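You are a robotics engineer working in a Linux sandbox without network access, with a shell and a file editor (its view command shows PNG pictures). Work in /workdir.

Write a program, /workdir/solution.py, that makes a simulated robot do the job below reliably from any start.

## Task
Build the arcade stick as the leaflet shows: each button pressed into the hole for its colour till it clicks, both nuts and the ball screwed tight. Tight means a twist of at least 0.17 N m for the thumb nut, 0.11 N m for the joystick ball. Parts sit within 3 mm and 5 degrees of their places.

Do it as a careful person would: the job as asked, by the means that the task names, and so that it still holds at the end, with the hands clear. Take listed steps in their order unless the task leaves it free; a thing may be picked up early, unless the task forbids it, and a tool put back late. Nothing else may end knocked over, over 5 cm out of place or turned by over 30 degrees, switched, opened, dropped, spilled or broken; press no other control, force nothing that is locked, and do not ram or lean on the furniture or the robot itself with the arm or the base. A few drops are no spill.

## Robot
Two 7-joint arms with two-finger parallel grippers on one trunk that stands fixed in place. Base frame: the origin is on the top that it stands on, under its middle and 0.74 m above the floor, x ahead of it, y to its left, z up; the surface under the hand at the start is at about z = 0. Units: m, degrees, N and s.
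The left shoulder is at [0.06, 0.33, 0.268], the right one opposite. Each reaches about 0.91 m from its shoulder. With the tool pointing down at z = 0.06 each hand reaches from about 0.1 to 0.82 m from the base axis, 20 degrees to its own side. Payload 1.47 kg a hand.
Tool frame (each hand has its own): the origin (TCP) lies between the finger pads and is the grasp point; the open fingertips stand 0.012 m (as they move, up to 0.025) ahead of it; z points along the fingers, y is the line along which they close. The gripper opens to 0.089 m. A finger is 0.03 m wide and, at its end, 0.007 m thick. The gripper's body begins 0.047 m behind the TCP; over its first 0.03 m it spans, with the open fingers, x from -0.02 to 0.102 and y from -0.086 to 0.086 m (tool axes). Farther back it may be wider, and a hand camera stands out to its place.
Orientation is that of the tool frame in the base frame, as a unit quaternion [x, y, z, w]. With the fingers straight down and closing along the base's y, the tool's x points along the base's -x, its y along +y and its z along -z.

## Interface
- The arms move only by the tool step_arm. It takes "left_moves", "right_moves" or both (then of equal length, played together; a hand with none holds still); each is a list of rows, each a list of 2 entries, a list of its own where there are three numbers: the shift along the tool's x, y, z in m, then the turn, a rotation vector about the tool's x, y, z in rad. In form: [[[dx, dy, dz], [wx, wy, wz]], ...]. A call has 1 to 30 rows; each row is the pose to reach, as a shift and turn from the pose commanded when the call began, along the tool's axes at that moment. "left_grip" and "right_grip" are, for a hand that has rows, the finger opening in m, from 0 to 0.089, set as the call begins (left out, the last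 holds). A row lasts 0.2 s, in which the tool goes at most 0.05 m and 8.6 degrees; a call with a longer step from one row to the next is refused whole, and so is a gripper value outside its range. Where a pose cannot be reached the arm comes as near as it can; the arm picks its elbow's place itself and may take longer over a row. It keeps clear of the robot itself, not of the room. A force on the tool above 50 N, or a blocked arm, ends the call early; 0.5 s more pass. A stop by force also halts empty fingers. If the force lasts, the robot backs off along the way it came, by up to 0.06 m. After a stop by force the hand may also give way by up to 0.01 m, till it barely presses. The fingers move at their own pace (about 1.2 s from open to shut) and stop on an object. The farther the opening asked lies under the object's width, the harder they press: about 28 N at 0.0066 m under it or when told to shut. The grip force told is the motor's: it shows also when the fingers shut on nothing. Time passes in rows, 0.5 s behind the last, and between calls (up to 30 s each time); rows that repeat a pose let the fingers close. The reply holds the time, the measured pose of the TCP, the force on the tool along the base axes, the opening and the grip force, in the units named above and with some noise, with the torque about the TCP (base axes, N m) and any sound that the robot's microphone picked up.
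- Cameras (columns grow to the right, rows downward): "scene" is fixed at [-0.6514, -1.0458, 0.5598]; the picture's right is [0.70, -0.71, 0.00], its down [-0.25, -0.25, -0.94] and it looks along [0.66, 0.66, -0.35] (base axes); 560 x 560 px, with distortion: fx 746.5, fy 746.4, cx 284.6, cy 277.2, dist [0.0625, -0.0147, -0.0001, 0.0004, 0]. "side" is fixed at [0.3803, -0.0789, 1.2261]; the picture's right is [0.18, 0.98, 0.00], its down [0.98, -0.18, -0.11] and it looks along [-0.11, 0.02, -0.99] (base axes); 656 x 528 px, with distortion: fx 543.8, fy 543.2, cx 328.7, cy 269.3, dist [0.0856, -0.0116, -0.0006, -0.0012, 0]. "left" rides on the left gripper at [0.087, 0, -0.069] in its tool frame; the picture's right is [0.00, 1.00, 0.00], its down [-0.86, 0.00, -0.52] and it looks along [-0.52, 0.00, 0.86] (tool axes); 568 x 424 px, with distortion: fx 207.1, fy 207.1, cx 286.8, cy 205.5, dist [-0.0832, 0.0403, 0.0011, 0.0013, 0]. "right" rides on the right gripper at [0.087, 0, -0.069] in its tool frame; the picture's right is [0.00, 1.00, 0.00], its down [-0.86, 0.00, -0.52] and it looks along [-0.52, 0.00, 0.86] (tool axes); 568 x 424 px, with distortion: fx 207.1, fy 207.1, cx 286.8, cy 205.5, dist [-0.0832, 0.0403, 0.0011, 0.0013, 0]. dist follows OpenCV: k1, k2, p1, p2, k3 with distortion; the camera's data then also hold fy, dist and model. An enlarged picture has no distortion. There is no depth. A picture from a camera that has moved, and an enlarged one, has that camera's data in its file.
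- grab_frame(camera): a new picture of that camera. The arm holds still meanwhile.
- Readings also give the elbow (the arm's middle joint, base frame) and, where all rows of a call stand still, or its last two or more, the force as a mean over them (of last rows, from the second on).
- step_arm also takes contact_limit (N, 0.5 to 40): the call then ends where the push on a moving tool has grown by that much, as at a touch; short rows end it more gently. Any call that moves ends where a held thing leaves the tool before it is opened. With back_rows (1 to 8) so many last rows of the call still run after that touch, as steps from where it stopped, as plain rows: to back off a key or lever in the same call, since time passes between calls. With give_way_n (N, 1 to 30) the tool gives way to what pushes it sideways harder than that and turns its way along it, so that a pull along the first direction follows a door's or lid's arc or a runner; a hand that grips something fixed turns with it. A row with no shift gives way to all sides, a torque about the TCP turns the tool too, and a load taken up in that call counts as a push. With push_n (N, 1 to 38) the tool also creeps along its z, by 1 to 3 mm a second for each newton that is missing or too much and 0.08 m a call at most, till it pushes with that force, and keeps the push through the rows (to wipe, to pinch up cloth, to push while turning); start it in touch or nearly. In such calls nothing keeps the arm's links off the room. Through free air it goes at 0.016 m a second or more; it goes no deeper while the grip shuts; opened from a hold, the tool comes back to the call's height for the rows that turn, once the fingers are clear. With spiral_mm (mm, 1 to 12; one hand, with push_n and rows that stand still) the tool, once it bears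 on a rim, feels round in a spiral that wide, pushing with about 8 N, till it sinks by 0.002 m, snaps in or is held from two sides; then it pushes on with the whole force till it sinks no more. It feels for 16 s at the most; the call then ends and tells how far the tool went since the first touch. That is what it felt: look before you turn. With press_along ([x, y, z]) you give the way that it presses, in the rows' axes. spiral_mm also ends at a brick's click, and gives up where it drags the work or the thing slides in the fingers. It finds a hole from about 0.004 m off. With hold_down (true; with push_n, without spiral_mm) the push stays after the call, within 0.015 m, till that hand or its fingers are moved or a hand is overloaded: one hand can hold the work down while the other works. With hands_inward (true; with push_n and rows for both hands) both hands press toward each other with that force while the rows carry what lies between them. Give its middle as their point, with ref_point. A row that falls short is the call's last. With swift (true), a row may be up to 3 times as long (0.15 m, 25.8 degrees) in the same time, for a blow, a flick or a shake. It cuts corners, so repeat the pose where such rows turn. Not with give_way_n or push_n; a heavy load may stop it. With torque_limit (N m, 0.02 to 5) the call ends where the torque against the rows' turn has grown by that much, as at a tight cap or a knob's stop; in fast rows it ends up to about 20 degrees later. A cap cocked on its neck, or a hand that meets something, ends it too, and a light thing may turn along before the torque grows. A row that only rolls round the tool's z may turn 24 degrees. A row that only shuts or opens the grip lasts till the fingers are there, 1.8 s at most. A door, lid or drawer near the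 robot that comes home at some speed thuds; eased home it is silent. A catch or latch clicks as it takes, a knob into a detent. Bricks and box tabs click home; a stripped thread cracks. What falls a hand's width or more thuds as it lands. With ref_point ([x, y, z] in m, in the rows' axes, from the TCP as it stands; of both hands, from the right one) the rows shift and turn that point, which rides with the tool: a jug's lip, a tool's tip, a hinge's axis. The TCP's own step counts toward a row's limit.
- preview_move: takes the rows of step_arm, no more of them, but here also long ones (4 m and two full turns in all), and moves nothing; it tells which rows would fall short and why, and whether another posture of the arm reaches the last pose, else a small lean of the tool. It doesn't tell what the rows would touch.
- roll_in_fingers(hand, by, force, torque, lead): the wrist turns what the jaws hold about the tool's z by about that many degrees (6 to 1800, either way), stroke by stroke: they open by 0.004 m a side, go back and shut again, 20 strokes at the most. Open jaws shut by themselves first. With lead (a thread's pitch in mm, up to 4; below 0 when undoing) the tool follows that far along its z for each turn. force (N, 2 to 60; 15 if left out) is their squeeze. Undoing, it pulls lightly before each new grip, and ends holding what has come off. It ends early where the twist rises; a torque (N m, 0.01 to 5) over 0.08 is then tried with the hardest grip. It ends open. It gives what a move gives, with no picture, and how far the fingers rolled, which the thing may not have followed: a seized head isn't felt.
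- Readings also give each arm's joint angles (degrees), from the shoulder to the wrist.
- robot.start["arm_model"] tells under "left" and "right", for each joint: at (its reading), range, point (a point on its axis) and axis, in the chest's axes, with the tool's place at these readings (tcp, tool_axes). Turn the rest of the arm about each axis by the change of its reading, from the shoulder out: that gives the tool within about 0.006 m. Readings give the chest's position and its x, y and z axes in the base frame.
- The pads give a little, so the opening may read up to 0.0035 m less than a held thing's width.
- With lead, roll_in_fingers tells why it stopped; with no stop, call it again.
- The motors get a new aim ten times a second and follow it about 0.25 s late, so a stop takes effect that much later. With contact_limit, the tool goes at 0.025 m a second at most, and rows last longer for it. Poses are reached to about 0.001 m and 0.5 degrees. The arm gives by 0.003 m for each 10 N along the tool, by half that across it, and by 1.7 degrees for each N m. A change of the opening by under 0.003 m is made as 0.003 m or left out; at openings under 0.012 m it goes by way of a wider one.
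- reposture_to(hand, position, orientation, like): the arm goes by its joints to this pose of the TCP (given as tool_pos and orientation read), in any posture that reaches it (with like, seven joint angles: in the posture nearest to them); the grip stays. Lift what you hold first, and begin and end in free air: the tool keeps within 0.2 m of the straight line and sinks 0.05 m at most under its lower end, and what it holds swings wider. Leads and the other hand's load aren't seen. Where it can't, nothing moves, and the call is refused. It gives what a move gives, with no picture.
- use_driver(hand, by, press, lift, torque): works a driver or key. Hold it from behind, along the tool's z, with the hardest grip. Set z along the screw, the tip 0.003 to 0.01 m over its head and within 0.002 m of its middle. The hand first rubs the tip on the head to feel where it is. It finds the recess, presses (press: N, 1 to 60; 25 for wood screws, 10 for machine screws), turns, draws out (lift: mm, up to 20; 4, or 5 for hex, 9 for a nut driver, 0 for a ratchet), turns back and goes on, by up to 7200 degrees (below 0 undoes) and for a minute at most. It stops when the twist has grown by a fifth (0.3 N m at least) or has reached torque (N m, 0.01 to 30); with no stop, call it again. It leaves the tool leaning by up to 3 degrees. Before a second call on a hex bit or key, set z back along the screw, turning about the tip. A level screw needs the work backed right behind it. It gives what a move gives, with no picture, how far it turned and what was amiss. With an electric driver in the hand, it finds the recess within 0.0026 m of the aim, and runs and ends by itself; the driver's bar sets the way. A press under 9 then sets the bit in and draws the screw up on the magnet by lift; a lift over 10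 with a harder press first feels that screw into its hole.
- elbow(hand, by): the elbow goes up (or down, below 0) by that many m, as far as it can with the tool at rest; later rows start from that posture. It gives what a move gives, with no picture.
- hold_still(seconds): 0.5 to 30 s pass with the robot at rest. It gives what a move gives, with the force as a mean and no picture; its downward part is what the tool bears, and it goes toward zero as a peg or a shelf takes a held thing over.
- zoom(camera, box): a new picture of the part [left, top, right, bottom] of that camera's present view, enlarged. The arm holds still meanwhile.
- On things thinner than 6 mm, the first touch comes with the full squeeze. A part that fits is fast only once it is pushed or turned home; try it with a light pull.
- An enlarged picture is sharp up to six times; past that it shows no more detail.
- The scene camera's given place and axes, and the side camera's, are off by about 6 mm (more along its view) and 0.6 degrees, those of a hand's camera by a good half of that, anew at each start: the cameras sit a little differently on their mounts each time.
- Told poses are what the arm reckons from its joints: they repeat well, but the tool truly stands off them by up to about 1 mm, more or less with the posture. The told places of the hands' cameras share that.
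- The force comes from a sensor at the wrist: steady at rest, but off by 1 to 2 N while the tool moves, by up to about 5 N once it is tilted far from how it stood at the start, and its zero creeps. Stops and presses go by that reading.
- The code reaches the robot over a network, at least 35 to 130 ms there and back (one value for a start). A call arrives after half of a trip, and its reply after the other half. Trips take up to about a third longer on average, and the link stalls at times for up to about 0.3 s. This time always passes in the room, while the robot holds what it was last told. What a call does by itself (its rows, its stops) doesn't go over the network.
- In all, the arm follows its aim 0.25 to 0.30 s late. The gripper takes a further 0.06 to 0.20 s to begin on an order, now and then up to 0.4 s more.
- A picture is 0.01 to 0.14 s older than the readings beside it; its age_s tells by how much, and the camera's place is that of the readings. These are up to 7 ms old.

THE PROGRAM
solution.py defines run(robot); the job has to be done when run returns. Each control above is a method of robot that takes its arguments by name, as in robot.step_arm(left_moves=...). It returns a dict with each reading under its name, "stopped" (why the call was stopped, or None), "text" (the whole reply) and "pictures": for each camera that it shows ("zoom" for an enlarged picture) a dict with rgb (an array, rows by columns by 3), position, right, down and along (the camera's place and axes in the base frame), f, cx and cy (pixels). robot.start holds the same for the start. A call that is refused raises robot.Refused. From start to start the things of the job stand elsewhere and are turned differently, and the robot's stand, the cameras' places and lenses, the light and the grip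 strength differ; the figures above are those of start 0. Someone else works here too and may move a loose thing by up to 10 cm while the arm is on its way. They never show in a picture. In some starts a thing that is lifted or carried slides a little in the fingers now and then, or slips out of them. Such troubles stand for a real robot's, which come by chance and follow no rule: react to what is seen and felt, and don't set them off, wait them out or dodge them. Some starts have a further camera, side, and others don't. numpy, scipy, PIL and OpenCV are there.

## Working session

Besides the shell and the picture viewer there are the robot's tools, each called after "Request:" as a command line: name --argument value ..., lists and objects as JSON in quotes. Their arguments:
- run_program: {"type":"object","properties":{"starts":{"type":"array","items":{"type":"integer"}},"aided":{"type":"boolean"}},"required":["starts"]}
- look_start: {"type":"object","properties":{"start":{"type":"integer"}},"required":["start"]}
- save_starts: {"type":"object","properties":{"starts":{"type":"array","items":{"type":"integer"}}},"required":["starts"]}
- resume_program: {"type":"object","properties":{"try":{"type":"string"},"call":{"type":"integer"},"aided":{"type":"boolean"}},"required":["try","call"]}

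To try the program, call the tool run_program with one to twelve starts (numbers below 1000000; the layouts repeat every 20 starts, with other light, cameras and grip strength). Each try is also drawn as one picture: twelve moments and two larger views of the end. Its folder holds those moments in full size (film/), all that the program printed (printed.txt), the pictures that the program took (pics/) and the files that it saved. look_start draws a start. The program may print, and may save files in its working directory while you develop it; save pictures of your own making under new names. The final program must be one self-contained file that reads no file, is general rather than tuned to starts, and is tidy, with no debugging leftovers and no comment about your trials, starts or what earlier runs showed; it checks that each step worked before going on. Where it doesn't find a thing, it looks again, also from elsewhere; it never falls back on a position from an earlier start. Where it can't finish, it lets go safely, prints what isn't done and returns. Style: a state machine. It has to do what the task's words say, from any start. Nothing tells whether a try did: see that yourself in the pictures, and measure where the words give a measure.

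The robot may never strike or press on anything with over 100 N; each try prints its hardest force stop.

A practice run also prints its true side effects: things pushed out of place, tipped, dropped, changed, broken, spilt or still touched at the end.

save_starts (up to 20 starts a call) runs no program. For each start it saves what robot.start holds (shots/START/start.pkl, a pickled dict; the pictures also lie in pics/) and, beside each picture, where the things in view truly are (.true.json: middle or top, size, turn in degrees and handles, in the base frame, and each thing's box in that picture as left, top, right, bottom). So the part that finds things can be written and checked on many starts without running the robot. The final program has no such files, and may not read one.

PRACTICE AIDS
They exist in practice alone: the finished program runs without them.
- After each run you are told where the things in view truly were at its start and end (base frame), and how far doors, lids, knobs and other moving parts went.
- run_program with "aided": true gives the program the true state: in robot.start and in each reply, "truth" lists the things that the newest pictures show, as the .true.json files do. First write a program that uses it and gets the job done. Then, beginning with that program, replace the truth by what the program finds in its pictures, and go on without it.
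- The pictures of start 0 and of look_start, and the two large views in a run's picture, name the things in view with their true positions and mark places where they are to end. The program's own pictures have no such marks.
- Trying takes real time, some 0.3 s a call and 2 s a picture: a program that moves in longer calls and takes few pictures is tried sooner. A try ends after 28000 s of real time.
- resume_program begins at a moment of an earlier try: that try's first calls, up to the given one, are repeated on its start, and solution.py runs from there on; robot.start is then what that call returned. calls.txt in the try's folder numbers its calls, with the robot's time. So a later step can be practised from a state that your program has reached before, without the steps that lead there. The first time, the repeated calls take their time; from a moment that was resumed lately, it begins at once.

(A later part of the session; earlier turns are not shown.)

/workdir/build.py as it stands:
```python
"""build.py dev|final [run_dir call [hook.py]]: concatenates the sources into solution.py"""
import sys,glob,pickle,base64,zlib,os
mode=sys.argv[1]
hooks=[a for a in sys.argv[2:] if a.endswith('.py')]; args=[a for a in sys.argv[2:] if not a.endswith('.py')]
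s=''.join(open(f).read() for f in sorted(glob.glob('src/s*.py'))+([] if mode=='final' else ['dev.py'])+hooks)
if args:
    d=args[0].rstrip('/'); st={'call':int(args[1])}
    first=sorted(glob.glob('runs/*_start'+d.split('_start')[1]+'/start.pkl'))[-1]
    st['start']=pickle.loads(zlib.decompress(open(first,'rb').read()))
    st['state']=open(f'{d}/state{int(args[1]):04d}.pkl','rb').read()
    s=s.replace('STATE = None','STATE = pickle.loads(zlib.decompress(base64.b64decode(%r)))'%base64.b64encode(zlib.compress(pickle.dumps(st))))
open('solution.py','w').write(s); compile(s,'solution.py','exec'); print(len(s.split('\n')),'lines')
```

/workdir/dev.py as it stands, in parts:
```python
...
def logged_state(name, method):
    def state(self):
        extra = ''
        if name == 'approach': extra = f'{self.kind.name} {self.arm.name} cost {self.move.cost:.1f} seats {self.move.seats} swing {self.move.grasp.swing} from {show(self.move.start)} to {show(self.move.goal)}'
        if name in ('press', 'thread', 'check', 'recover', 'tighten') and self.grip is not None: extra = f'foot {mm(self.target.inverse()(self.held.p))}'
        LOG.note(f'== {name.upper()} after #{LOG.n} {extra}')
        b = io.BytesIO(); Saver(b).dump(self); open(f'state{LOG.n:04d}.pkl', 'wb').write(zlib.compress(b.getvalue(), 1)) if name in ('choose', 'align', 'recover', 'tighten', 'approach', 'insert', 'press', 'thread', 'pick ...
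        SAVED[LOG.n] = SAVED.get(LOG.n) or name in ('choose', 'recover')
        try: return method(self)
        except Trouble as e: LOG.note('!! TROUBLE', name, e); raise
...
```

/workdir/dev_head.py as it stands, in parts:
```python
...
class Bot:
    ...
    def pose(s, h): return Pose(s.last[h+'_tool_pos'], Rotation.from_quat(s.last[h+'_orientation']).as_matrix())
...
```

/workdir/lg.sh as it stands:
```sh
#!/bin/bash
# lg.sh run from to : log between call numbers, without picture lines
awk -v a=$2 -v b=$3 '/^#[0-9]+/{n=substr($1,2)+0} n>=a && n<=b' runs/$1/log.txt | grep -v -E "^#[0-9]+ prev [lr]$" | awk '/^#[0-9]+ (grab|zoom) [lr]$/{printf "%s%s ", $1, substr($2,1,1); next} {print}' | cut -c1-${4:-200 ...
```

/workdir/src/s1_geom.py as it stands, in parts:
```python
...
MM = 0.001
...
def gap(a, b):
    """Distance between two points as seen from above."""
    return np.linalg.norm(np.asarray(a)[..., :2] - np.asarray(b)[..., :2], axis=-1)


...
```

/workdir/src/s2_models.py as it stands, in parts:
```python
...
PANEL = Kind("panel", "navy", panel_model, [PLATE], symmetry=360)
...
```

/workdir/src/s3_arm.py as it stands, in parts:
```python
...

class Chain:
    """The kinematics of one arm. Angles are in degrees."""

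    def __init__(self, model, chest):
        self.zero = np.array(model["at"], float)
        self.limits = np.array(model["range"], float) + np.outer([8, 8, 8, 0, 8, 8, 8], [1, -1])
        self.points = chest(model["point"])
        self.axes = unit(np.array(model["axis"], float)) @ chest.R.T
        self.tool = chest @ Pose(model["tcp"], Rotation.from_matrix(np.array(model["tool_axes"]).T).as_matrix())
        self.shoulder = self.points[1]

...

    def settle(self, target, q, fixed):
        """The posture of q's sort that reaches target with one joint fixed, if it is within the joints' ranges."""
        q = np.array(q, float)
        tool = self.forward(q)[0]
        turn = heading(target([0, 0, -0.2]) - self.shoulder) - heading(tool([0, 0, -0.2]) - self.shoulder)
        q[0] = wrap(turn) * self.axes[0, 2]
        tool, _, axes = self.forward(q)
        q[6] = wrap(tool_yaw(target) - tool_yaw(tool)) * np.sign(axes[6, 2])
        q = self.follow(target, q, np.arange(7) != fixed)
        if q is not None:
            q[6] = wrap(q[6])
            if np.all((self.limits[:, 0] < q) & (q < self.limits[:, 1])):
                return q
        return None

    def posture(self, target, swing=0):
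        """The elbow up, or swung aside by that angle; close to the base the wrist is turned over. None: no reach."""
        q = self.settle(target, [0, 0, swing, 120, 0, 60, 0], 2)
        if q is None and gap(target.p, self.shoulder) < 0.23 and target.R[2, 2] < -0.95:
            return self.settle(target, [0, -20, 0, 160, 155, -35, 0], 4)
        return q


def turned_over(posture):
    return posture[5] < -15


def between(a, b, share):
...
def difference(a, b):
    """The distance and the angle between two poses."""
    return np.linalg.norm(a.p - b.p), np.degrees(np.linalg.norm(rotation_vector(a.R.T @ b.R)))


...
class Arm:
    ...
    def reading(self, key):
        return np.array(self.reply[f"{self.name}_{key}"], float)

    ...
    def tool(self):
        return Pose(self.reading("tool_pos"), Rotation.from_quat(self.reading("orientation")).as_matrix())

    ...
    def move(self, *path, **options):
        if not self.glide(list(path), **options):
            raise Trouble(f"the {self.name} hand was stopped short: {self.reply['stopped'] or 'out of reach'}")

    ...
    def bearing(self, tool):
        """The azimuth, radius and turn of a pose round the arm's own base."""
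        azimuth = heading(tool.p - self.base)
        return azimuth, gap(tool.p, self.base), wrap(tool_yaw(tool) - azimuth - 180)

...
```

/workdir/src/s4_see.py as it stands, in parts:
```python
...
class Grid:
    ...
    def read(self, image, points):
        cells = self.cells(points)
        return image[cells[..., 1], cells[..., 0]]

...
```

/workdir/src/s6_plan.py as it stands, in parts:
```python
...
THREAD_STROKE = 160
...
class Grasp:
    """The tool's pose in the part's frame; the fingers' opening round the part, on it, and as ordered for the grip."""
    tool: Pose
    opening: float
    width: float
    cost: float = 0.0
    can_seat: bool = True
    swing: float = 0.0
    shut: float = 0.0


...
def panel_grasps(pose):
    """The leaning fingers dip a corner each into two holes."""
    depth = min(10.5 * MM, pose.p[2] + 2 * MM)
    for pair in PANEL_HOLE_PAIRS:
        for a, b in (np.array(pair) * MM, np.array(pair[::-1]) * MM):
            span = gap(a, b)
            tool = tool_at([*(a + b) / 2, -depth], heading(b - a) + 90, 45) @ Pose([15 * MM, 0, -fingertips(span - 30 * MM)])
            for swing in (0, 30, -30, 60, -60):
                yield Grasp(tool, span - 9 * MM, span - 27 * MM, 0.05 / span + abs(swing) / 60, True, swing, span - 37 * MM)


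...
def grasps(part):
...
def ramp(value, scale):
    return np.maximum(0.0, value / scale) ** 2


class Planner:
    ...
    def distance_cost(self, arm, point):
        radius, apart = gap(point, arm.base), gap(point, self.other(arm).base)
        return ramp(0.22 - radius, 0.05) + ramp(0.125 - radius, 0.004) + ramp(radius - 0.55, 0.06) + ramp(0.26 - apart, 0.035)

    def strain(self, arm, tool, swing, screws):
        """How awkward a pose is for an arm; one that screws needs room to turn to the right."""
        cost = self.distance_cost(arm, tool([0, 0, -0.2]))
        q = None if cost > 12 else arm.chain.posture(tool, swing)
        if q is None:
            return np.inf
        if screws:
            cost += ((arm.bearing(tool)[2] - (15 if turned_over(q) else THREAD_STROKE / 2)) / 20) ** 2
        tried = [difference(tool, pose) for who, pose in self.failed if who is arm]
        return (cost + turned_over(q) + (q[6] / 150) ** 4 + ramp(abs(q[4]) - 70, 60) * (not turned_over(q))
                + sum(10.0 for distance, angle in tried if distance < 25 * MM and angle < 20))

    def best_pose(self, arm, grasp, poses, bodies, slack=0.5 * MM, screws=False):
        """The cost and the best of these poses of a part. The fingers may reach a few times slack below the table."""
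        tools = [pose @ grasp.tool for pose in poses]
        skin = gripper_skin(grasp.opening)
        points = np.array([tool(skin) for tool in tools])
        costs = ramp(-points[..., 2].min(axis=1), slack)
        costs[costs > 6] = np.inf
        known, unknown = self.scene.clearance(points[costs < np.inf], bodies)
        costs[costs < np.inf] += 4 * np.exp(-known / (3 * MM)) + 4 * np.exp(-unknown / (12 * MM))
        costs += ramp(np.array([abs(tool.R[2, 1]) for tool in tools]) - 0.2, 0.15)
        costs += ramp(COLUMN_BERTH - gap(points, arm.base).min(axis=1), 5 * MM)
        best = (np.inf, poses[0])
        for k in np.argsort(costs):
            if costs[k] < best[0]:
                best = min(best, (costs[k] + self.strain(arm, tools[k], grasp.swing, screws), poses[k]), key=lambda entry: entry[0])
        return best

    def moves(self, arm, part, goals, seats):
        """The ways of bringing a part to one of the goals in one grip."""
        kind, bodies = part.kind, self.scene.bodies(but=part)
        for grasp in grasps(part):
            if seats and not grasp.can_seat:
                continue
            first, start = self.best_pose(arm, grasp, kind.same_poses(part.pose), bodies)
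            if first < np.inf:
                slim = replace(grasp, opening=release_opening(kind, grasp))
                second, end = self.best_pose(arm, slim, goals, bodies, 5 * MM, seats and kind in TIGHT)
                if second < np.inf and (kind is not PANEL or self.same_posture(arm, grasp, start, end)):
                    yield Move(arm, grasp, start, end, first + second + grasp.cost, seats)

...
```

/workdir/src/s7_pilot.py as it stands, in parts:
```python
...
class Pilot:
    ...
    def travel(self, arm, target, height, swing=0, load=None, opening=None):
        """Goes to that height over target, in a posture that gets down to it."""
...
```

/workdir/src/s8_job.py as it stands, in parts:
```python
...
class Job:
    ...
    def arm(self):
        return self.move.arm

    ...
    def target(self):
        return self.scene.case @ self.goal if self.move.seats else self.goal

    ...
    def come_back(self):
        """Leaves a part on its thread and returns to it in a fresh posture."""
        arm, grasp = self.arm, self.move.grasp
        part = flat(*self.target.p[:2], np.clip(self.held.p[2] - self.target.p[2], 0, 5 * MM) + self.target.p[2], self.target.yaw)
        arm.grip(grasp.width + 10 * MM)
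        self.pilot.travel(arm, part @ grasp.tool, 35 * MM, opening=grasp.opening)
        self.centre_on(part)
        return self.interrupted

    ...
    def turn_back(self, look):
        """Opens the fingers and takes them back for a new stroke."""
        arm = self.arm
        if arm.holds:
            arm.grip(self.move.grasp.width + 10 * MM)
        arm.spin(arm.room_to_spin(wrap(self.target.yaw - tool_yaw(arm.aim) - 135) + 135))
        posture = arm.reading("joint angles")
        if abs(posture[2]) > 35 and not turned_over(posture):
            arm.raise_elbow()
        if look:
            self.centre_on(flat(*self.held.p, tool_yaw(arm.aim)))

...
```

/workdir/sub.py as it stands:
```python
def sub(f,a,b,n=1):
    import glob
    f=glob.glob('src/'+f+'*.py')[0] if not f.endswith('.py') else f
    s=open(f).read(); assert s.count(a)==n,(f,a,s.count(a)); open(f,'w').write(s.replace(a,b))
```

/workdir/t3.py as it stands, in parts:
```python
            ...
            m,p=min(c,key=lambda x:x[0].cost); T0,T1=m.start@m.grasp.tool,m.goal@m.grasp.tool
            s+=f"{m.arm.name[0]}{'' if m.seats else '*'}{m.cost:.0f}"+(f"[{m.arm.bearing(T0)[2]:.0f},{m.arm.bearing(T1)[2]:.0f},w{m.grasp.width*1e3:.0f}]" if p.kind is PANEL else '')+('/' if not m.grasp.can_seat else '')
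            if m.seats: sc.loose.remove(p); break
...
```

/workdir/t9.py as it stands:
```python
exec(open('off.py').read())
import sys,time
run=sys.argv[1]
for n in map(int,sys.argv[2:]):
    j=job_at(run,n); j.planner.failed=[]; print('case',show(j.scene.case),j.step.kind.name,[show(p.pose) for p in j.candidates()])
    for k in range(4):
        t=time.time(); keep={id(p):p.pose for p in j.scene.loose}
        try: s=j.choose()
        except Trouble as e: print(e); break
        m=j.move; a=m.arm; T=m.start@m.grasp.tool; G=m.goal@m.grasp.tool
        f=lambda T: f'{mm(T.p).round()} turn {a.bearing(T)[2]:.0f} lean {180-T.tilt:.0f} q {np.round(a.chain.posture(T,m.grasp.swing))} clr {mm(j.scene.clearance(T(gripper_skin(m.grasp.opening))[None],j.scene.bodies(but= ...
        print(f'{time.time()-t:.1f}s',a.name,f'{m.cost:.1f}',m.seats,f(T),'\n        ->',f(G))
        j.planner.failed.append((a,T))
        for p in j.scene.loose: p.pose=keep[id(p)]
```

```bash
cd /workdir && python3 - <<'E'
from sub import sub
sub('s3','''class Chain:
    """The kinematics of one arm. Angles are in degrees."""
''','''@dataclass(frozen=True)
class Stance:
    """A sort of posture: the joint angles that it resembles, and the joint that keeps to its angle."""
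    angles: tuple
    fixed: int


def elbow_up(swing):
    return Stance((0, 0, swing, 120, 0, 60, 0), 2)


USUAL = elbow_up(0)
TURNED_OVER = Stance((0, -20, 0, 160, 155, -35, 0), 4)  # the wrist flipped: it reaches closer to the base


class Chain:
    """The kinematics of one arm. Angles are in degrees."""
''')
sub('s3','''    def settle(self, target, q, fixed):
        """The posture of q's sort that reaches target with one joint fixed, if it is within the joints' ranges."""
        q = np.array(q, float)
''','''    def posture(self, target, stance=USUAL):
        """The joint angles that reach target in that stance, or None."""
        q = np.array(stance.angles, float)
''')
sub('s3','np.arange(7) != fixed','np.arange(7) != stance.fixed')
sub('s3','''
    def posture(self, target, swing=0):
        """The elbow up, or swung aside by that angle; close to the base the wrist is turned over. None: no reach."""
        q = self.settle(target, [0, 0, swing, 120, 0, 60, 0], 2)
        if q is None and gap(target.p, self.shoulder) < 0.23 and target.R[2, 2] < -0.95:
            return self.settle(target, [0, -20, 0, 160, 155, -35, 0], 4)
        return q


def turned_over(posture):
    return posture[5] < -15
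''','')
sub('s6','    swing: float = 0.0\n','    stance: Stance = USUAL  # it can\'t be changed with the part in the hand\n')
sub('s6','''yield Grasp(tool, span - 9 * MM, span - 27 * MM, 0.05 / span + abs(swing) / 60, True, swing, span - 37 * MM)''',
 '''cost = 0.05 / span + abs(swing) / 60
                yield Grasp(tool, span - 9 * MM, span - 27 * MM, cost, True, elbow_up(swing), span - 37 * MM)''')
s=open('src/s6_plan.py').read()
a=s.index('    def strain('); b=s.index('    def best_pose(')
s=s[:a]+'''    def strain(self, arm, tool, stance, screws):
        """How awkward a pose is for an arm; one that screws needs room to turn to the right."""
        cost, turn = self.distance_cost(arm, tool([0, 0, -0.2])), arm.bearing(tool)[2]
        over = stance == TURNED_OVER
        q = None if cost > 12 or over and (tool.tilt < 165 or turn > 25) else arm.chain.posture(tool, stance)
        if q is None:
            return np.inf
        if screws:
            cost += ((turn - (15 if over else THREAD_STROKE / 2)) / 20) ** 2
        tried = [difference(tool, pose) for who, pose in self.failed if who is arm]
        return (cost + (1.0 if over else ramp(abs(q[4]) - 70, 60)) + (q[6] / 150) ** 4
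                + sum(10.0 for distance, angle in tried if distance < 25 * MM and angle < 20))

'''+s[b:]
open('src/s6_plan.py','w').write(s)
sub('s6','grasp.swing','grasp.stance',2)
sub('s6','''        for grasp in grasps(part):
            if seats and not grasp.can_seat:
                continue
''','''        choices = [grasp for grasp in grasps(part) if grasp.can_seat or not seats]
        if kind is not PANEL and min(gap(part.pose.p, arm.base), gap(goals[0].p, arm.base)) < 0.23:
            choices += [replace(grasp, stance=TURNED_OVER) for grasp in choices]
        for grasp in choices:
''')
sub('s7','swing=0','stance=USUAL'); sub('s7',', swing)',', stance)',2)
sub('s8','grasp.swing','grasp.stance',3)
sub('s8','''        posture = arm.reading("joint angles")
        if abs(posture[2]) > 35 and not turned_over(posture):
''','''        if abs(arm.reading("joint angles")[2]) > 35 and self.move.grasp.stance == USUAL:
''')
sub('s8','self.pilot.travel(arm, part @ grasp.tool, 35 * MM, opening=grasp.opening)','self.pilot.travel(arm, part @ grasp.tool, 35 * MM, grasp.stance, opening=grasp.opening)')
sub('dev.py','swing {self.move.grasp.swing}','stance {self.move.grasp.stance.angles[2]}/{self.move.grasp.stance.angles[4]}')
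sub('t9.py','m.grasp.swing','m.grasp.stance')
sub('t3.py',"+('/' if not m.grasp.can_seat else '')","+('/' if not m.grasp.can_seat else '')+('T' if m.grasp.stance==TURNED_OVER else '')")
E
python3 t9.py 039_start91 413; (python3 t3.py 0 1 2 3 4 5 6 7 8 9 & python3 t3.py 10 11 12 13 14 15 16 17 18 19; wait)
```

```text
case [ 248.86 -200.05    0.83] yaw -89.95 tilt 0.00 thumb nut ['[ 190.48 -519.33   -0.76] yaw 0.00 tilt 0.00']
1.1s right 7.8 True [ 190. -519.   29.] turn -80 lean 0 q [-108.   13.   61.  149.  155.  -27.  -70.] clr [48. 34.] 
        -> [ 187. -322.   80.] turn 11 lean 0 q [  53.  -29.  -34.  168.  155.  -40. -152.] clr [  6. 117.]
1.1s right 8.1 True [ 190. -519.   29.] turn -50 lean 0 q [-108.   13.   61.  149.  155.  -27. -100.] clr [48. 28.] 
        -> [ 187. -322.   80.] turn 11 lean 0 q [  53.  -29.  -34.  168.  155.  -40. -152.] clr [  6. 117.]
1.1s right 8.3 True [ 190. -519.   29.] turn -20 lean 0 q [-108.   13.   61.  149.  155.  -27. -130.] clr [48. 38.] 
        -> [ 187. -322.   80.] turn 11 lean 0 q [  53.  -29.  -34.  168.  155.  -40. -152.] clr [  6. 117.]
1.1s right 8.9 True [ 190. -519.   29.] turn 10 lean 0 q [-108.   13.   61.  149.  155.  -27. -160.] clr [26. 54.] 
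        -> [ 187. -322.   80.] turn 11 lean 0 q [  53.  -29.  -34.  168.  155.  -40. -152.] clr [  6. 117.]
0 8s boa:l1 joy:r0 pan:r3[57,98,w18] thu:r1 thu:r1 sta:r1 ora:r1 tea:l1 whi:l1 pur:r1 tea:r1 pur:l*7/r2 ora:r3 whi:r6T sle:r1 was:r4
10 16s boa:l0 joy:l3T pan:l5[90,-177,w18] thu:l1 thu:l2 sta:l1 ora:l1 tea:r1 whi:r4T pur:r1 tea:l3T pur:r*6/l2 ora:r5T whi:l*7/l3 sle:r*6l3T was:r*10l7T
1 14s boa:l0 joy:l4T pan:l5[78,-177,w18] thu:l1 thu:r1 sta:l1 ora:r2 tea:l1 whi:l1 pur:r1 tea:r5 pur:l*6/l2 ora:r*7/l3 whi:l5 sle:l5T was:r*10l7T
2 7s boa:l1 joy:l2 pan:l4[114,-174,w53] thu:l1 thu:l2 sta:l1 ora:l1 tea:l1 whi:l1 pur:r1 tea:r*5/l1 pur:l3 ora:l3 whi:r3 sle:l1 was:l6
11 14s boa:r1 joy:r1 pan:r3[84,133,w53] thu:r1 thu:r9T sta:r1 ora:r1 tea:r1 whi:r1 pur:r1 tea:r4T pur:r5T ora:r9T whi:r7T sle:r1 was:r4
12 5s boa:l0 joy:l2 pan:l4[72,135,w13] thu:l1 thu:r1 sta:r1 ora:r1 tea:l1 whi:r1 pur:l1 tea:r4 pur:r2 ora:r3 whi:r3 sle:l1 was:r4
3 15s boa:l0 joy:l3T pan:l4[51,125,w13] thu:l1 thu:l1 sta:l3 ora:r4 tea:l1 whi:r1 pur:r1 tea:r5 pur:r3 ora:r5T whi:r*7/r3 sle:l3T was:r*10l7T
13 12s boa:l1 joy:l0 pan:l4[43,127,w13] thu:l1 thu:r1 sta:l1 ora:r1 tea:l1 whi:r1 pur:r1 tea:r1 pur:r6 ora:l5T whi:r5T sle:l1 was:r5
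14 6s boa:l1 joy:l1 pan:l4[45,108,w13] thu:l1 thu:l1 sta:l1 ora:l3 tea:l1 whi:l1 pur:r1 tea:l1 pur:l2 ora:r5T whi:l3 sle:l1 was:l5
4 11s boa:l1 joy:l0 pan:l4[116,-174,w53] thu:l1 thu:l5 sta:l3 ora:l1 tea:l1 whi:l1 pur:r1 tea:l1 pur:r3 ora:r3 whi:r*6/r3 sle:r*3l0 was:l4
15 12s boa:l1 joy:l0 pan:l4[47,108,w13] thu:l1 thu:r1 sta:l2 ora:l1 tea:l1 whi:l1 pur:l2 tea:l1 pur:r*6/l2 ora:l5 whi:l6T sle:r*3l0 was:l5
5 14s boa:l1 joy:r0 pan:r3[5,36,w13] thu:l3 thu:r6T sta:l1 ora:r1 tea:r1 whi:r1 pur:r1 tea:l*9/l1 pur:r3 ora:r*7/r3 whi:r*7/r3 sle:r3 was:r4
16 11s boa:l1 joy:l0 pan:l4[132,-157,w53] thu:l3 thu:r1 sta:l1 ora:l1 tea:r1 whi:r3 pur:l1 tea:r1 pur:r5 ora:l6 whi:l*7/l3 sle:l1 was:r5
6 14s boa:l0 joy:l3T pan:l5[83,-177,w18] thu:l4 thu:l5 sta:l2 ora:l1 tea:l1 whi:r1 pur:r1 tea:r*10/l3T pur:l2 ora:l3 whi:l4 sle:l3T was:r*10l7T
17 10s boa:l1 joy:l0 pan:l4[43,127,w13] thu:r*5/l1 thu:r*5/l1 sta:l1 ora:r1 tea:l1 whi:r1 pur:r1 tea:l1 pur:r2 ora:l3 whi:r7 sle:l0 was:r5
7 7s boa:l0 joy:l0 pan:l4[-63,18,w18] thu:r1 thu:r1 sta:r1 ora:r2 tea:l1 whi:r1 pur:r1 tea:l1 pur:r3 ora:r6T whi:r3 sle:r3T was:r4
18 8s boa:l1 joy:l0 pan:l4[61,127,w13] thu:l1 thu:r1 sta:l2 ora:r1 tea:r1 whi:r4T pur:r1 tea:l1 pur:r4 ora:r3 whi:r*7/r3 sle:r7 was:r5
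8 12s boa:l1 joy:l0 pan:l4[102,-157,w53] thu:l1 thu:l5 sta:l2 ora:l1 tea:l1 whi:r1 pur:r1 tea:r*5/l1 pur:r*6/r2 ora:r5T whi:l3 sle:l1 was:r5
19 9s boa:l0 joy:l1 pan:l4[52,127,w13] thu:l1 thu:r1 sta:r*5/l1 ora:r1 tea:r1 whi:l1 pur:r1 tea:r4 pur:r2 ora:r3 whi:r6T sle:l0 was:r5
9 13s boa:r1 joy:r0 pan:r2[0,69,w13] thu:r1 thu:r5T sta:r1 ora:r1 tea:r1 whi:r1 pur:r3T tea:r*5/r1 pur:r*6/r2 ora:r*7/r3 whi:r5T sle:r0 was:r4
```

```bash
cd /workdir && grep -h "== APPROACH" runs/039_start110/log.txt runs/039_start103/log.txt | cut -c1-170 | grep -E "joy|sleeve|washer"; python3 build.py dev runs/039_start91 413
```

```text
== APPROACH after #104 joystick left cost 2.1 seats True swing 0.0 from [410.6 209.9  -3.2] yaw 52.1 tilt 0.0 to [242.2 285.5   8.3] yaw -90.5 tilt 0.0
== APPROACH after #729 sleeve left cost 3.4 seats True swing 0.0 from [ 467.6 -100.8   -1.2] yaw 45.0 tilt 0.0 to [231.2 291.6  44.7] yaw -60.0 tilt 0.0
== APPROACH after #758 washer left cost 6.9 seats True swing 0.0 from [ 381.2 -169.5   17. ] yaw 45.0 tilt 0.0 to [229.5 290.6  51.1] yaw -60.1 tilt 0.0
== APPROACH after #118 joystick left cost 2.2 seats True swing 0.0 from [393.7 165.2  -2.3] yaw 82.3 tilt 0.0 to [239.3 284.8   8.3] yaw -89.6 tilt 0.0
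== APPROACH after #810 sleeve left cost 3.1 seats True swing 0.0 from [460.7 155.2  -1.3] yaw 30.0 tilt 0.0 to [237.7 283.7  44.4] yaw -59.2 tilt 0.0
== APPROACH after #840 washer left cost 6.9 seats True swing 0.0 from [ 406.4 -175.1   20.1] yaw 120.0 tilt 0.0 to [240.5 284.1  50.6] yaw -44.4 tilt 0.0
== APPROACH after #891 washer left cost 5.8 seats True swing 0.0 from [269.6 -40.8  -0.8] yaw 120.0 tilt 0.0 to [240.4 284.2  50.7] yaw -74.3 tilt 0.0
== APPROACH after #915 washer left cost 5.8 seats True swing 0.0 from [265.6  14.4  -0.5] yaw 90.0 tilt 0.0 to [240.4 284.2  50.7] yaw -74.3 tilt 0.0
== APPROACH after #947 washer left cost 8.5 seats True swing 0.0 from [262.6 293.4  50.1] yaw 165.0 tilt 0.0 to [240.1 284.2  50.7] yaw -74.3 tilt 0.0
2499 lines
```

Request:
resume_program --try "runs/039_start91" --call 413

```text
start 91: the program ran to its end; ended at 1419 s after 478 calls; force stops 0; side effects: none; picture: runs/041_start91/film.png
truly, at the start (base frame, m): circuit board middle [0.416, -0.02, 0.019], turned 97.0 degrees; joystick unit middle [0.443, -0.178, 0.039], turned -157.0 degrees; button panel middle [0.244, 0.136, 0.026], turned -100.0 degrees; shaft sleeve middle [0.275, -0.375, 0.015], turned 135.0 degrees; dust washer middle [0.408, -0.541, 0.019], turned -87.0 degrees; thumb nut middle [0.154, -0.449, 0.007], turned 43.0 degrees; thumb nut middle [0.309, -0.466, 0.007], turned -104.0 degrees; orange arcade button middle [0.503, -0.334, 0.015], turned 92.0 degrees; teal arcade button middle [0.221, -0.426, 0.015], turned -52.0 degrees; white arcade button middle [0.426, -0.71, 0.015], turned -38.0 degrees; purple arcade button middle [0.292, -0.676, 0.015], turned 111.0 degrees; teal arcade button middle [0.024, -0.625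, 0.015], turned -64.0 degrees; purple arcade button middle [0.094, -0.151, 0.015], turned 65.0 degrees; orange arcade button middle [0.192, -0.693, 0.015], turned -34.0 degrees; white arcade button middle [0.072, -0.487, 0.015], turned -54.0 degrees; start button middle [0.524, -0.537, 0.015], turned 21.0 degrees
truly, at the end (base frame, m): circuit board middle [0.245, -0.24, 0.018], turned -90.0 degrees; joystick unit middle [0.238, -0.115, 0.047], turned 180.0 degrees; button panel middle [0.245, -0.201, 0.048], turned -90.0 degrees; shaft sleeve middle [0.275, -0.375, 0.015], turned 135.0 degrees; dust washer middle [0.408, -0.541, 0.019], turned -87.0 degrees; thumb nut middle [0.182, -0.322, 0.062], turned -56.0 degrees; thumb nut middle [0.308, -0.079, 0.057], turned -28.0 degrees; orange arcade button middle [0.503, -0.334, 0.015], turned 92.0 degrees; teal arcade button middle [0.221, -0.426, 0.015], turned -52.0 degrees; white arcade button middle [0.426, -0.71, 0.015], turned -38.0 degrees; purple arcade button middle [0.292, -0.676, 0.015], turned 111.0 degrees; teal arcade button middle [0.024, -0.625, 0.015], turned -64.0 degrees; purple arcade button middle [0.094, -0.151, 0.015], turned 65.0 degrees; orange arcade button middle [0.192, -0.693, 0.015], turned -34.0 degrees; white arcade button middle [0.072, -0.487, 0.015], turned -54.0 degrees; start button middle [0.524, -0.537, 0.015], turned 21.0 degrees
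CARRY: the right arm finds no way to its place
CARRY: the right arm finds no way to its place
LOCATE: the thumb nut is not where it was
CARRY: the right arm finds no way to its place
CARRY: the right arm finds no way to its place
THREAD: the hand has no room to turn the thumb nut
LOCATE: the thumb nut is not where it was
THREAD: the hand has no room to turn the thumb nut
THREAD: the hand has no room to turn the thumb nut
THREAD: the hand has no room to turn the thumb nut
LOCATE: the thumb nut is not where it was
THREAD: the hand has no room to turn the thumb nut
THREAD: the hand has no room to turn the thumb nut
THREAD: the hand has no room to turn the thumb nut
Not done: thumb nut, start button, orange button, teal button, white button, purple button, teal button, purple button, orange button, white button, sleeve, washer, ball
calls 891 time 1419s cpu 204s hues ['orange', 'teal', 'grey', 'purple', 'teal', 'purple', 'orange', 'grey']
```

```bash
cd /workdir && ./lg.sh 041_start91 413 470 230; grep -n "== APPROACH\|TROUBLE" runs/041_start91/log.txt | cut -c1-200
```

```text
#414 693s step r grip=0.0445 p 208.1,-544.1,200.3 q -54,-42,-2,157,-1,65,1 F 1,-0,1 w 44.4/0 
#415 697s repo r  p 207.5,-543.9,200.8 q 23,-27,-61,134,154,-63,-67 F 1,-1,0 w 44.4/0 
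#417 699s step r  p 190.0,-519.4,119.1 q 24,-24,-65,146,151,-48,-64 F 1,-1,1 w 44.4/0 
== LOCATE after #417 
#418g #419z >>  add white button [  71.1 -486.2   -0.7] yaw 0.0 tilt 0.0
#420z #421z >>  fit locate thumb nut [ 191.9 -518.4   -0.8] yaw 45.0 tilt 0.0 moved [ 1.7 -0.3 -0. ] sup 0.98 n 65
#422 708s step r lim=8 p 191.4,-518.5,64.8 q 42,-16,-86,149,151,-36,-65 F 1,-1,1 w 44.4/0 
#423z >>  fit locate thumb nut [ 191.9 -518.4   -0.8] yaw 45.0 tilt 0.0 moved [-0. -0. -0.] sup 0.98 n 130
== PICK after #423 
#424 711s step r lim=6 p 191.9,-518.3,29.1 q 62,-18,-106,151,144,-30,-57 F 0,-1,0 w 44.4/0 
#425 713s step r grip=0.0 p 191.9,-518.3,29.2 q 62,-18,-106,151,144,-30,-57 F 0,-1,0 w 24.0/28 
#426 714s step r lim=12 p 192.0,-517.7,35.9 q 58,-17,-102,150,146,-31,-59 F 0,-0,0 w 24.0/28 
#427z >>  fit measure_grip thumb nut [ 191.4 -517.     6.4] yaw 44.8 tilt 0.1 moved [ 0.   1.  -0.1] sup 0.92 n 54
>>  fit measure_grip thumb nut [ 191.7 -516.7    6.1] yaw 44.8 tilt 0.4 moved [ 0.4  0.9 -0.4] sup 0.93 n 55
== CARRY after #427 
#428 prev r right hand would fall short: row 30 (row 30: the arm would meet the robot's body; short by 0.005 m and 0.0 degrees; no clear posture reaches the last pose from here; it does with the tool turned by [14.0, 4.0, 0.0] deg
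#429 prev r right hand would fall short: row 22 (row 22: the arm would meet the robot's body; short by 0.005 m and 0.0 degrees; no clear posture reaches the last pose from here; it does with the tool turned by [14.0, 4.0, 0.0] deg
#430 prev r right hand would fall short: row 30 (row 30: the arm would meet the robot's body; short by 0.005 m and 0.0 degrees; no clear posture reaches the last pose from here; it does with the tool turned by [14.0, 4.0, 0.0] deg
#432 717s step r  p 208.7,-543.1,200.3 q 24,-27,-61,134,154,-63,-66 F 1,-1,0 w 24.0/28 
#433 720s repo r  p 319.2,-311.6,199.9 q 83,-27,-61,134,153,-63,-157 F 1,-1,0 w 24.0/27 
#434 prev r right hand would fall short: row 11 (row 11: the arm would meet the robot's body; short by 0.006 m and 0.0 degrees; no clear posture reaches the last pose from here; it does with the tool turned by [14.0, 4.0, 0.0] deg
#435 prev r right hand would fall short: row 9 (row 9: the arm would meet the robot's body; short by 0.006 m and 0.0 degrees; no clear posture reaches the last pose from here; it does with the tool turned by [14.0, 4.0, 0.0] degre
#436 prev r right hand would fall short: row 11 (row 11: the arm would meet the robot's body; short by 0.006 m and 0.0 degrees; no clear posture reaches the last pose from here; it does with the tool turned by [14.0, 4.0, 0.0] deg
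#437 722s repo r  p 229.4,-318.7,200.0 q 66,-41,-37,150,155,-67,-149 F 1,-1,1 w 24.0/28 
#438 prev r right hand would fall short: row 6 (row 6: the arm would meet the robot's body; short by 0.005 m and 0.0 degrees; no clear posture reaches the last pose from here; it does with the tool turned by [14.0, 4.0, 0.0] degre
#439 prev r right hand would fall short: row 5 (row 5: the arm would meet the robot's body; short by 0.005 m and 0.0 degrees; no clear posture reaches the last pose from here; it does with the tool turned by [14.0, 4.0, 0.0] degre
#440 prev r right hand would fall short: row 14 (row 14: the arm would meet the robot's body; short by 0.005 m and 0.0 degrees; no clear posture reaches the last pose from here; it does with the tool turned by [14.0, 4.0, 0.0] deg
#441 723s repo r  p 270.3,-315.2,200.6 q 72,-34,-47,143,153,-65,-152 F 1,-1,1 w 24.0/28 
#442 prev r right hand would fall short: row 8 (row 8: the arm would meet the robot's body; short by 0.006 m and 0.0 degrees; no clear posture reaches the last pose from here; it does with the tool turned by [14.0, 4.0, 0.0] degre
#443 prev r right hand would fall short: row 7 (row 7: the arm would meet the robot's body; short by 0.006 m and 0.0 degrees; no clear posture reaches the last pose from here; it does with the tool turned by [14.0, 4.0, 0.0] degre
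#444 prev r right hand would fall short: row 13 (row 13: the arm would meet the robot's body; short by 0.006 m and 0.0 degrees; no clear posture reaches the last pose from here; it does with the tool turned by [14.0, 4.0, 0.0] deg
!! TROUBLE carry the right arm finds no way to its place
== RECOVER after #444 foot [-82.2  15.9 120.3]
#445 724s step r lim=8 p 269.5,-315.4,206.1 q 74,-36,-47,143,152,-66,-150 F 1,-1,-0 w 24.0/28 
== CARRY after #445 
#446 prev r right hand would fall short: row 22, 23, 24, 25, 26, 27, 28, 29, 30 (row 22: joint 7 at its end (1 is at the shoulder); short by 0.007 m and 151.0 degrees; another posture of the arm reaches the last pose)
#447 prev r right hand would fall short: row 21, 22, 23, 24, 25, 26, 27, 28, 29, 30 (row 21: joint 6, 7 at its end (1 is at the shoulder); short by 0.009 m and 152.0 degrees; another posture of the arm reaches the last pose)
#449 728s step r  p 319.1,-312.0,206.3 q 91,-35,-62,134,146,-68,-147 F 1,-1,-0 w 24.0/28 
#450 733s repo r  p 205.9,-545.8,200.1 q 21,-25,-60,133,156,-62,20 F 1,-1,0 w 23.1/28 
#452 736s step r  p 189.2,-520.8,43.8 q 53,-17,-98,150,147,-32,29 F 1,-1,0 w 23.1/28 
== SET_DOWN after #452 
#453 737s step r lim=4 p 189.3,-520.3,28.9 q 61,-18,-105,151,143,-30,34 F 1,-1,1 w 23.1/28 stopped in row 1 (right hand): TOUCH
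#454 739s step r grip=0.031 p 189.3,-520.3,28.9 q 61,-18,-105,151,143,-30,34 F 1,-1,1 w 31.2/0 
#455 740s step r  p 189.5,-521.2,73.7 q 37,-17,-82,148,152,-38,24 F 1,-1,0 w 31.2/0 
== SEARCH after #455 
#457 742s step r  p 206.5,-545.3,200.2 q 23,-26,-61,133,154,-63,22 F 1,-1,0 w 31.2/0 
#458 746s repo r  p 206.8,-543.8,200.7 q -54,-43,-2,157,-1,66,1 F 1,-1,0 w 31.2/0 
#459g #460z >>  add thumb nut [  54.1 -626.1   10.1] yaw 0.0 tilt 0.0
#461z >>  add thumb nut [ 187.3 -519.4   -1. ] yaw 0.0 tilt 0.0
== CHOOSE after #461 
== APPROACH after #461 thumb nut right cost 9.8 seats True stance 0/155 from [ 187.3 -519.4   -1. ] yaw -45.0 tilt 0.0 to [ 187.  -322.1   50.8] yaw 165.1 tilt 0.0
#462 754s step r grip=0.0445 p 207.2,-543.9,200.7 q -54,-43,-1,157,-1,66,1 F 1,-1,1 w 44.4/0 
#463 758s repo r  p 204.8,-545.6,200.2 q 21,-25,-60,133,155,-62,20 F 1,-1,1 w 44.4/0 
#465 760s step r  p 187.2,-519.0,119.2 q 20,-22,-63,147,153,-47,23 F 1,-1,1 w 44.4/0 
== LOCATE after #465 
#466g #467z #468z >>  fit locate thumb nut [ 190.  -520.1   -1. ] yaw -45.0 tilt 0.0 moved [ 2.4  1.5 -0. ] sup 1.00 n 66
#469 765s step r lim=8 p 190.2,-520.2,64.2 q 42,-16,-87,149,151,-36,25 F 1,-1,1 w 44.4/0 
#470z >>  fit locate thumb nut [ 189.8 -519.7   -0.2] yaw -45.0 tilt 0.0 moved [-0.4  0.1  0.8] sup 1.00 n 132
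== PICK after #470 
2:== APPROACH after #413 thumb nut right cost 7.8 seats True stance 0/155 from [ 190.5 -519.3   -0.8] yaw 45.0 tilt 0.0 to [ 187.  -322.1   50.8] yaw -164.9 tilt 0.0
42:!! TROUBLE carry the right arm finds no way to its place
67:== APPROACH after #461 thumb nut right cost 9.8 seats True stance 0/155 from [ 187.3 -519.4   -1. ] yaw -45.0 tilt 0.0 to [ 187.  -322.1   50.8] yaw 165.1 tilt 0.0
105:!! TROUBLE carry the right arm finds no way to its place
122:== APPROACH after #502 thumb nut right cost 17.7 seats True stance 0/155 from [  54.1 -626.1   10.1] yaw 0.0 tilt 0.0 to [ 187.  -322.1   50.8] yaw -164.9 tilt 0.0
134:!! TROUBLE locate the thumb nut is not where it was
146:== APPROACH after #518 thumb nut right cost 17.5 seats True stance 0/155 from [ 188.7 -518.    -1. ] yaw -45.0 tilt 0.0 to [ 187.  -322.1   50.8] yaw -164.9 tilt 0.0
184:!! TROUBLE carry the right arm finds no way to its place
208:== APPROACH after #564 thumb nut right cost 19.8 seats True stance 0/155 from [ 186.8 -518.4   -0.9] yaw -45.0 tilt 0.0 to [ 187.  -322.1   50.8] yaw 165.1 tilt 0.0
246:!! TROUBLE carry the right arm finds no way to its place
270:== APPROACH after #611 thumb nut right cost 21.3 seats True stance 0/155 from [ 187.4 -519.1   -1. ] yaw -45.0 tilt 0.0 to [ 187.  -322.1   50.8] yaw 135.1 tilt 0.0
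311:!! TROUBLE thread the hand has no room to turn the thumb nut
327:== APPROACH after #649 thumb nut right cost 21.5 seats True stance 0/155 from [ 290.  -270.3   70.3] yaw 44.7 tilt 4.7 to [ 185.8 -323.1   50.4] yaw 135.8 tilt 0.0
337:!! TROUBLE locate the thumb nut is not where it was
355:== APPROACH after #669 thumb nut right cost 26.2 seats False stance 0/0 from [ 185.2 -322.5   54.4] yaw 180.0 tilt 0.0 to [ 410. -200.    0.] yaw -89.2 tilt 0.0
393:== APPROACH after #695 thumb nut right cost 21.5 seats True stance 0/155 from [ 408.3 -200.6   -0.8] yaw 30.0 tilt 0.0 to [ 185.8 -323.1   50.4] yaw 135.8 tilt 0.0
430:!! TROUBLE thread the hand has no room to turn the thumb nut
447:!! TROUBLE thread the hand has no room to turn the thumb nut
464:!! TROUBLE thread the hand has no room to turn the thumb nut
481:== APPROACH after #748 thumb nut right cost 25.7 seats True stance 0/155 from [ 287.4 -269.7   70.4] yaw 75.5 tilt 4.8 to [ 182.8 -322.9   50.5] yaw 135.2 tilt 0.0
491:!! TROUBLE locate the thumb nut is not where it was
508:== APPROACH after #767 thumb nut right cost 30.6 seats False stance 0/0 from [ 180.9 -321.2   54.2] yaw 180.0 tilt 0.0 to [ 410. -200.    0.] yaw -89.8 tilt 0.0
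546:== APPROACH after #793 thumb nut right cost 25.7 seats True stance 0/155 from [ 408.9 -199.7   -1. ] yaw 30.0 tilt 0.0 to [ 182.8 -322.9   50.5] yaw 135.2 tilt 0.0
583:!! TROUBLE thread the hand has no room to turn the thumb nut
598:!! TROUBLE thread the hand has no room to turn the thumb nut
618:== APPROACH after #838 thumb nut right cost 34.6 seats False stance 0/0 from [ 182.  -322.8   55.4] yaw 180.0 tilt 0.0 to [ 410. -200.    0.] yaw -90.4 tilt 0.0
657:== APPROACH after #865 thumb nut right cost 29.8 seats True stance 0/155 from [ 407.7 -198.7   -0.6] yaw 30.0 tilt 0.0 to [ 180.9 -322.1   50.4] yaw 134.6 tilt 0.0
692:!! TROUBLE thread the hand has no room to turn the thumb nut
```

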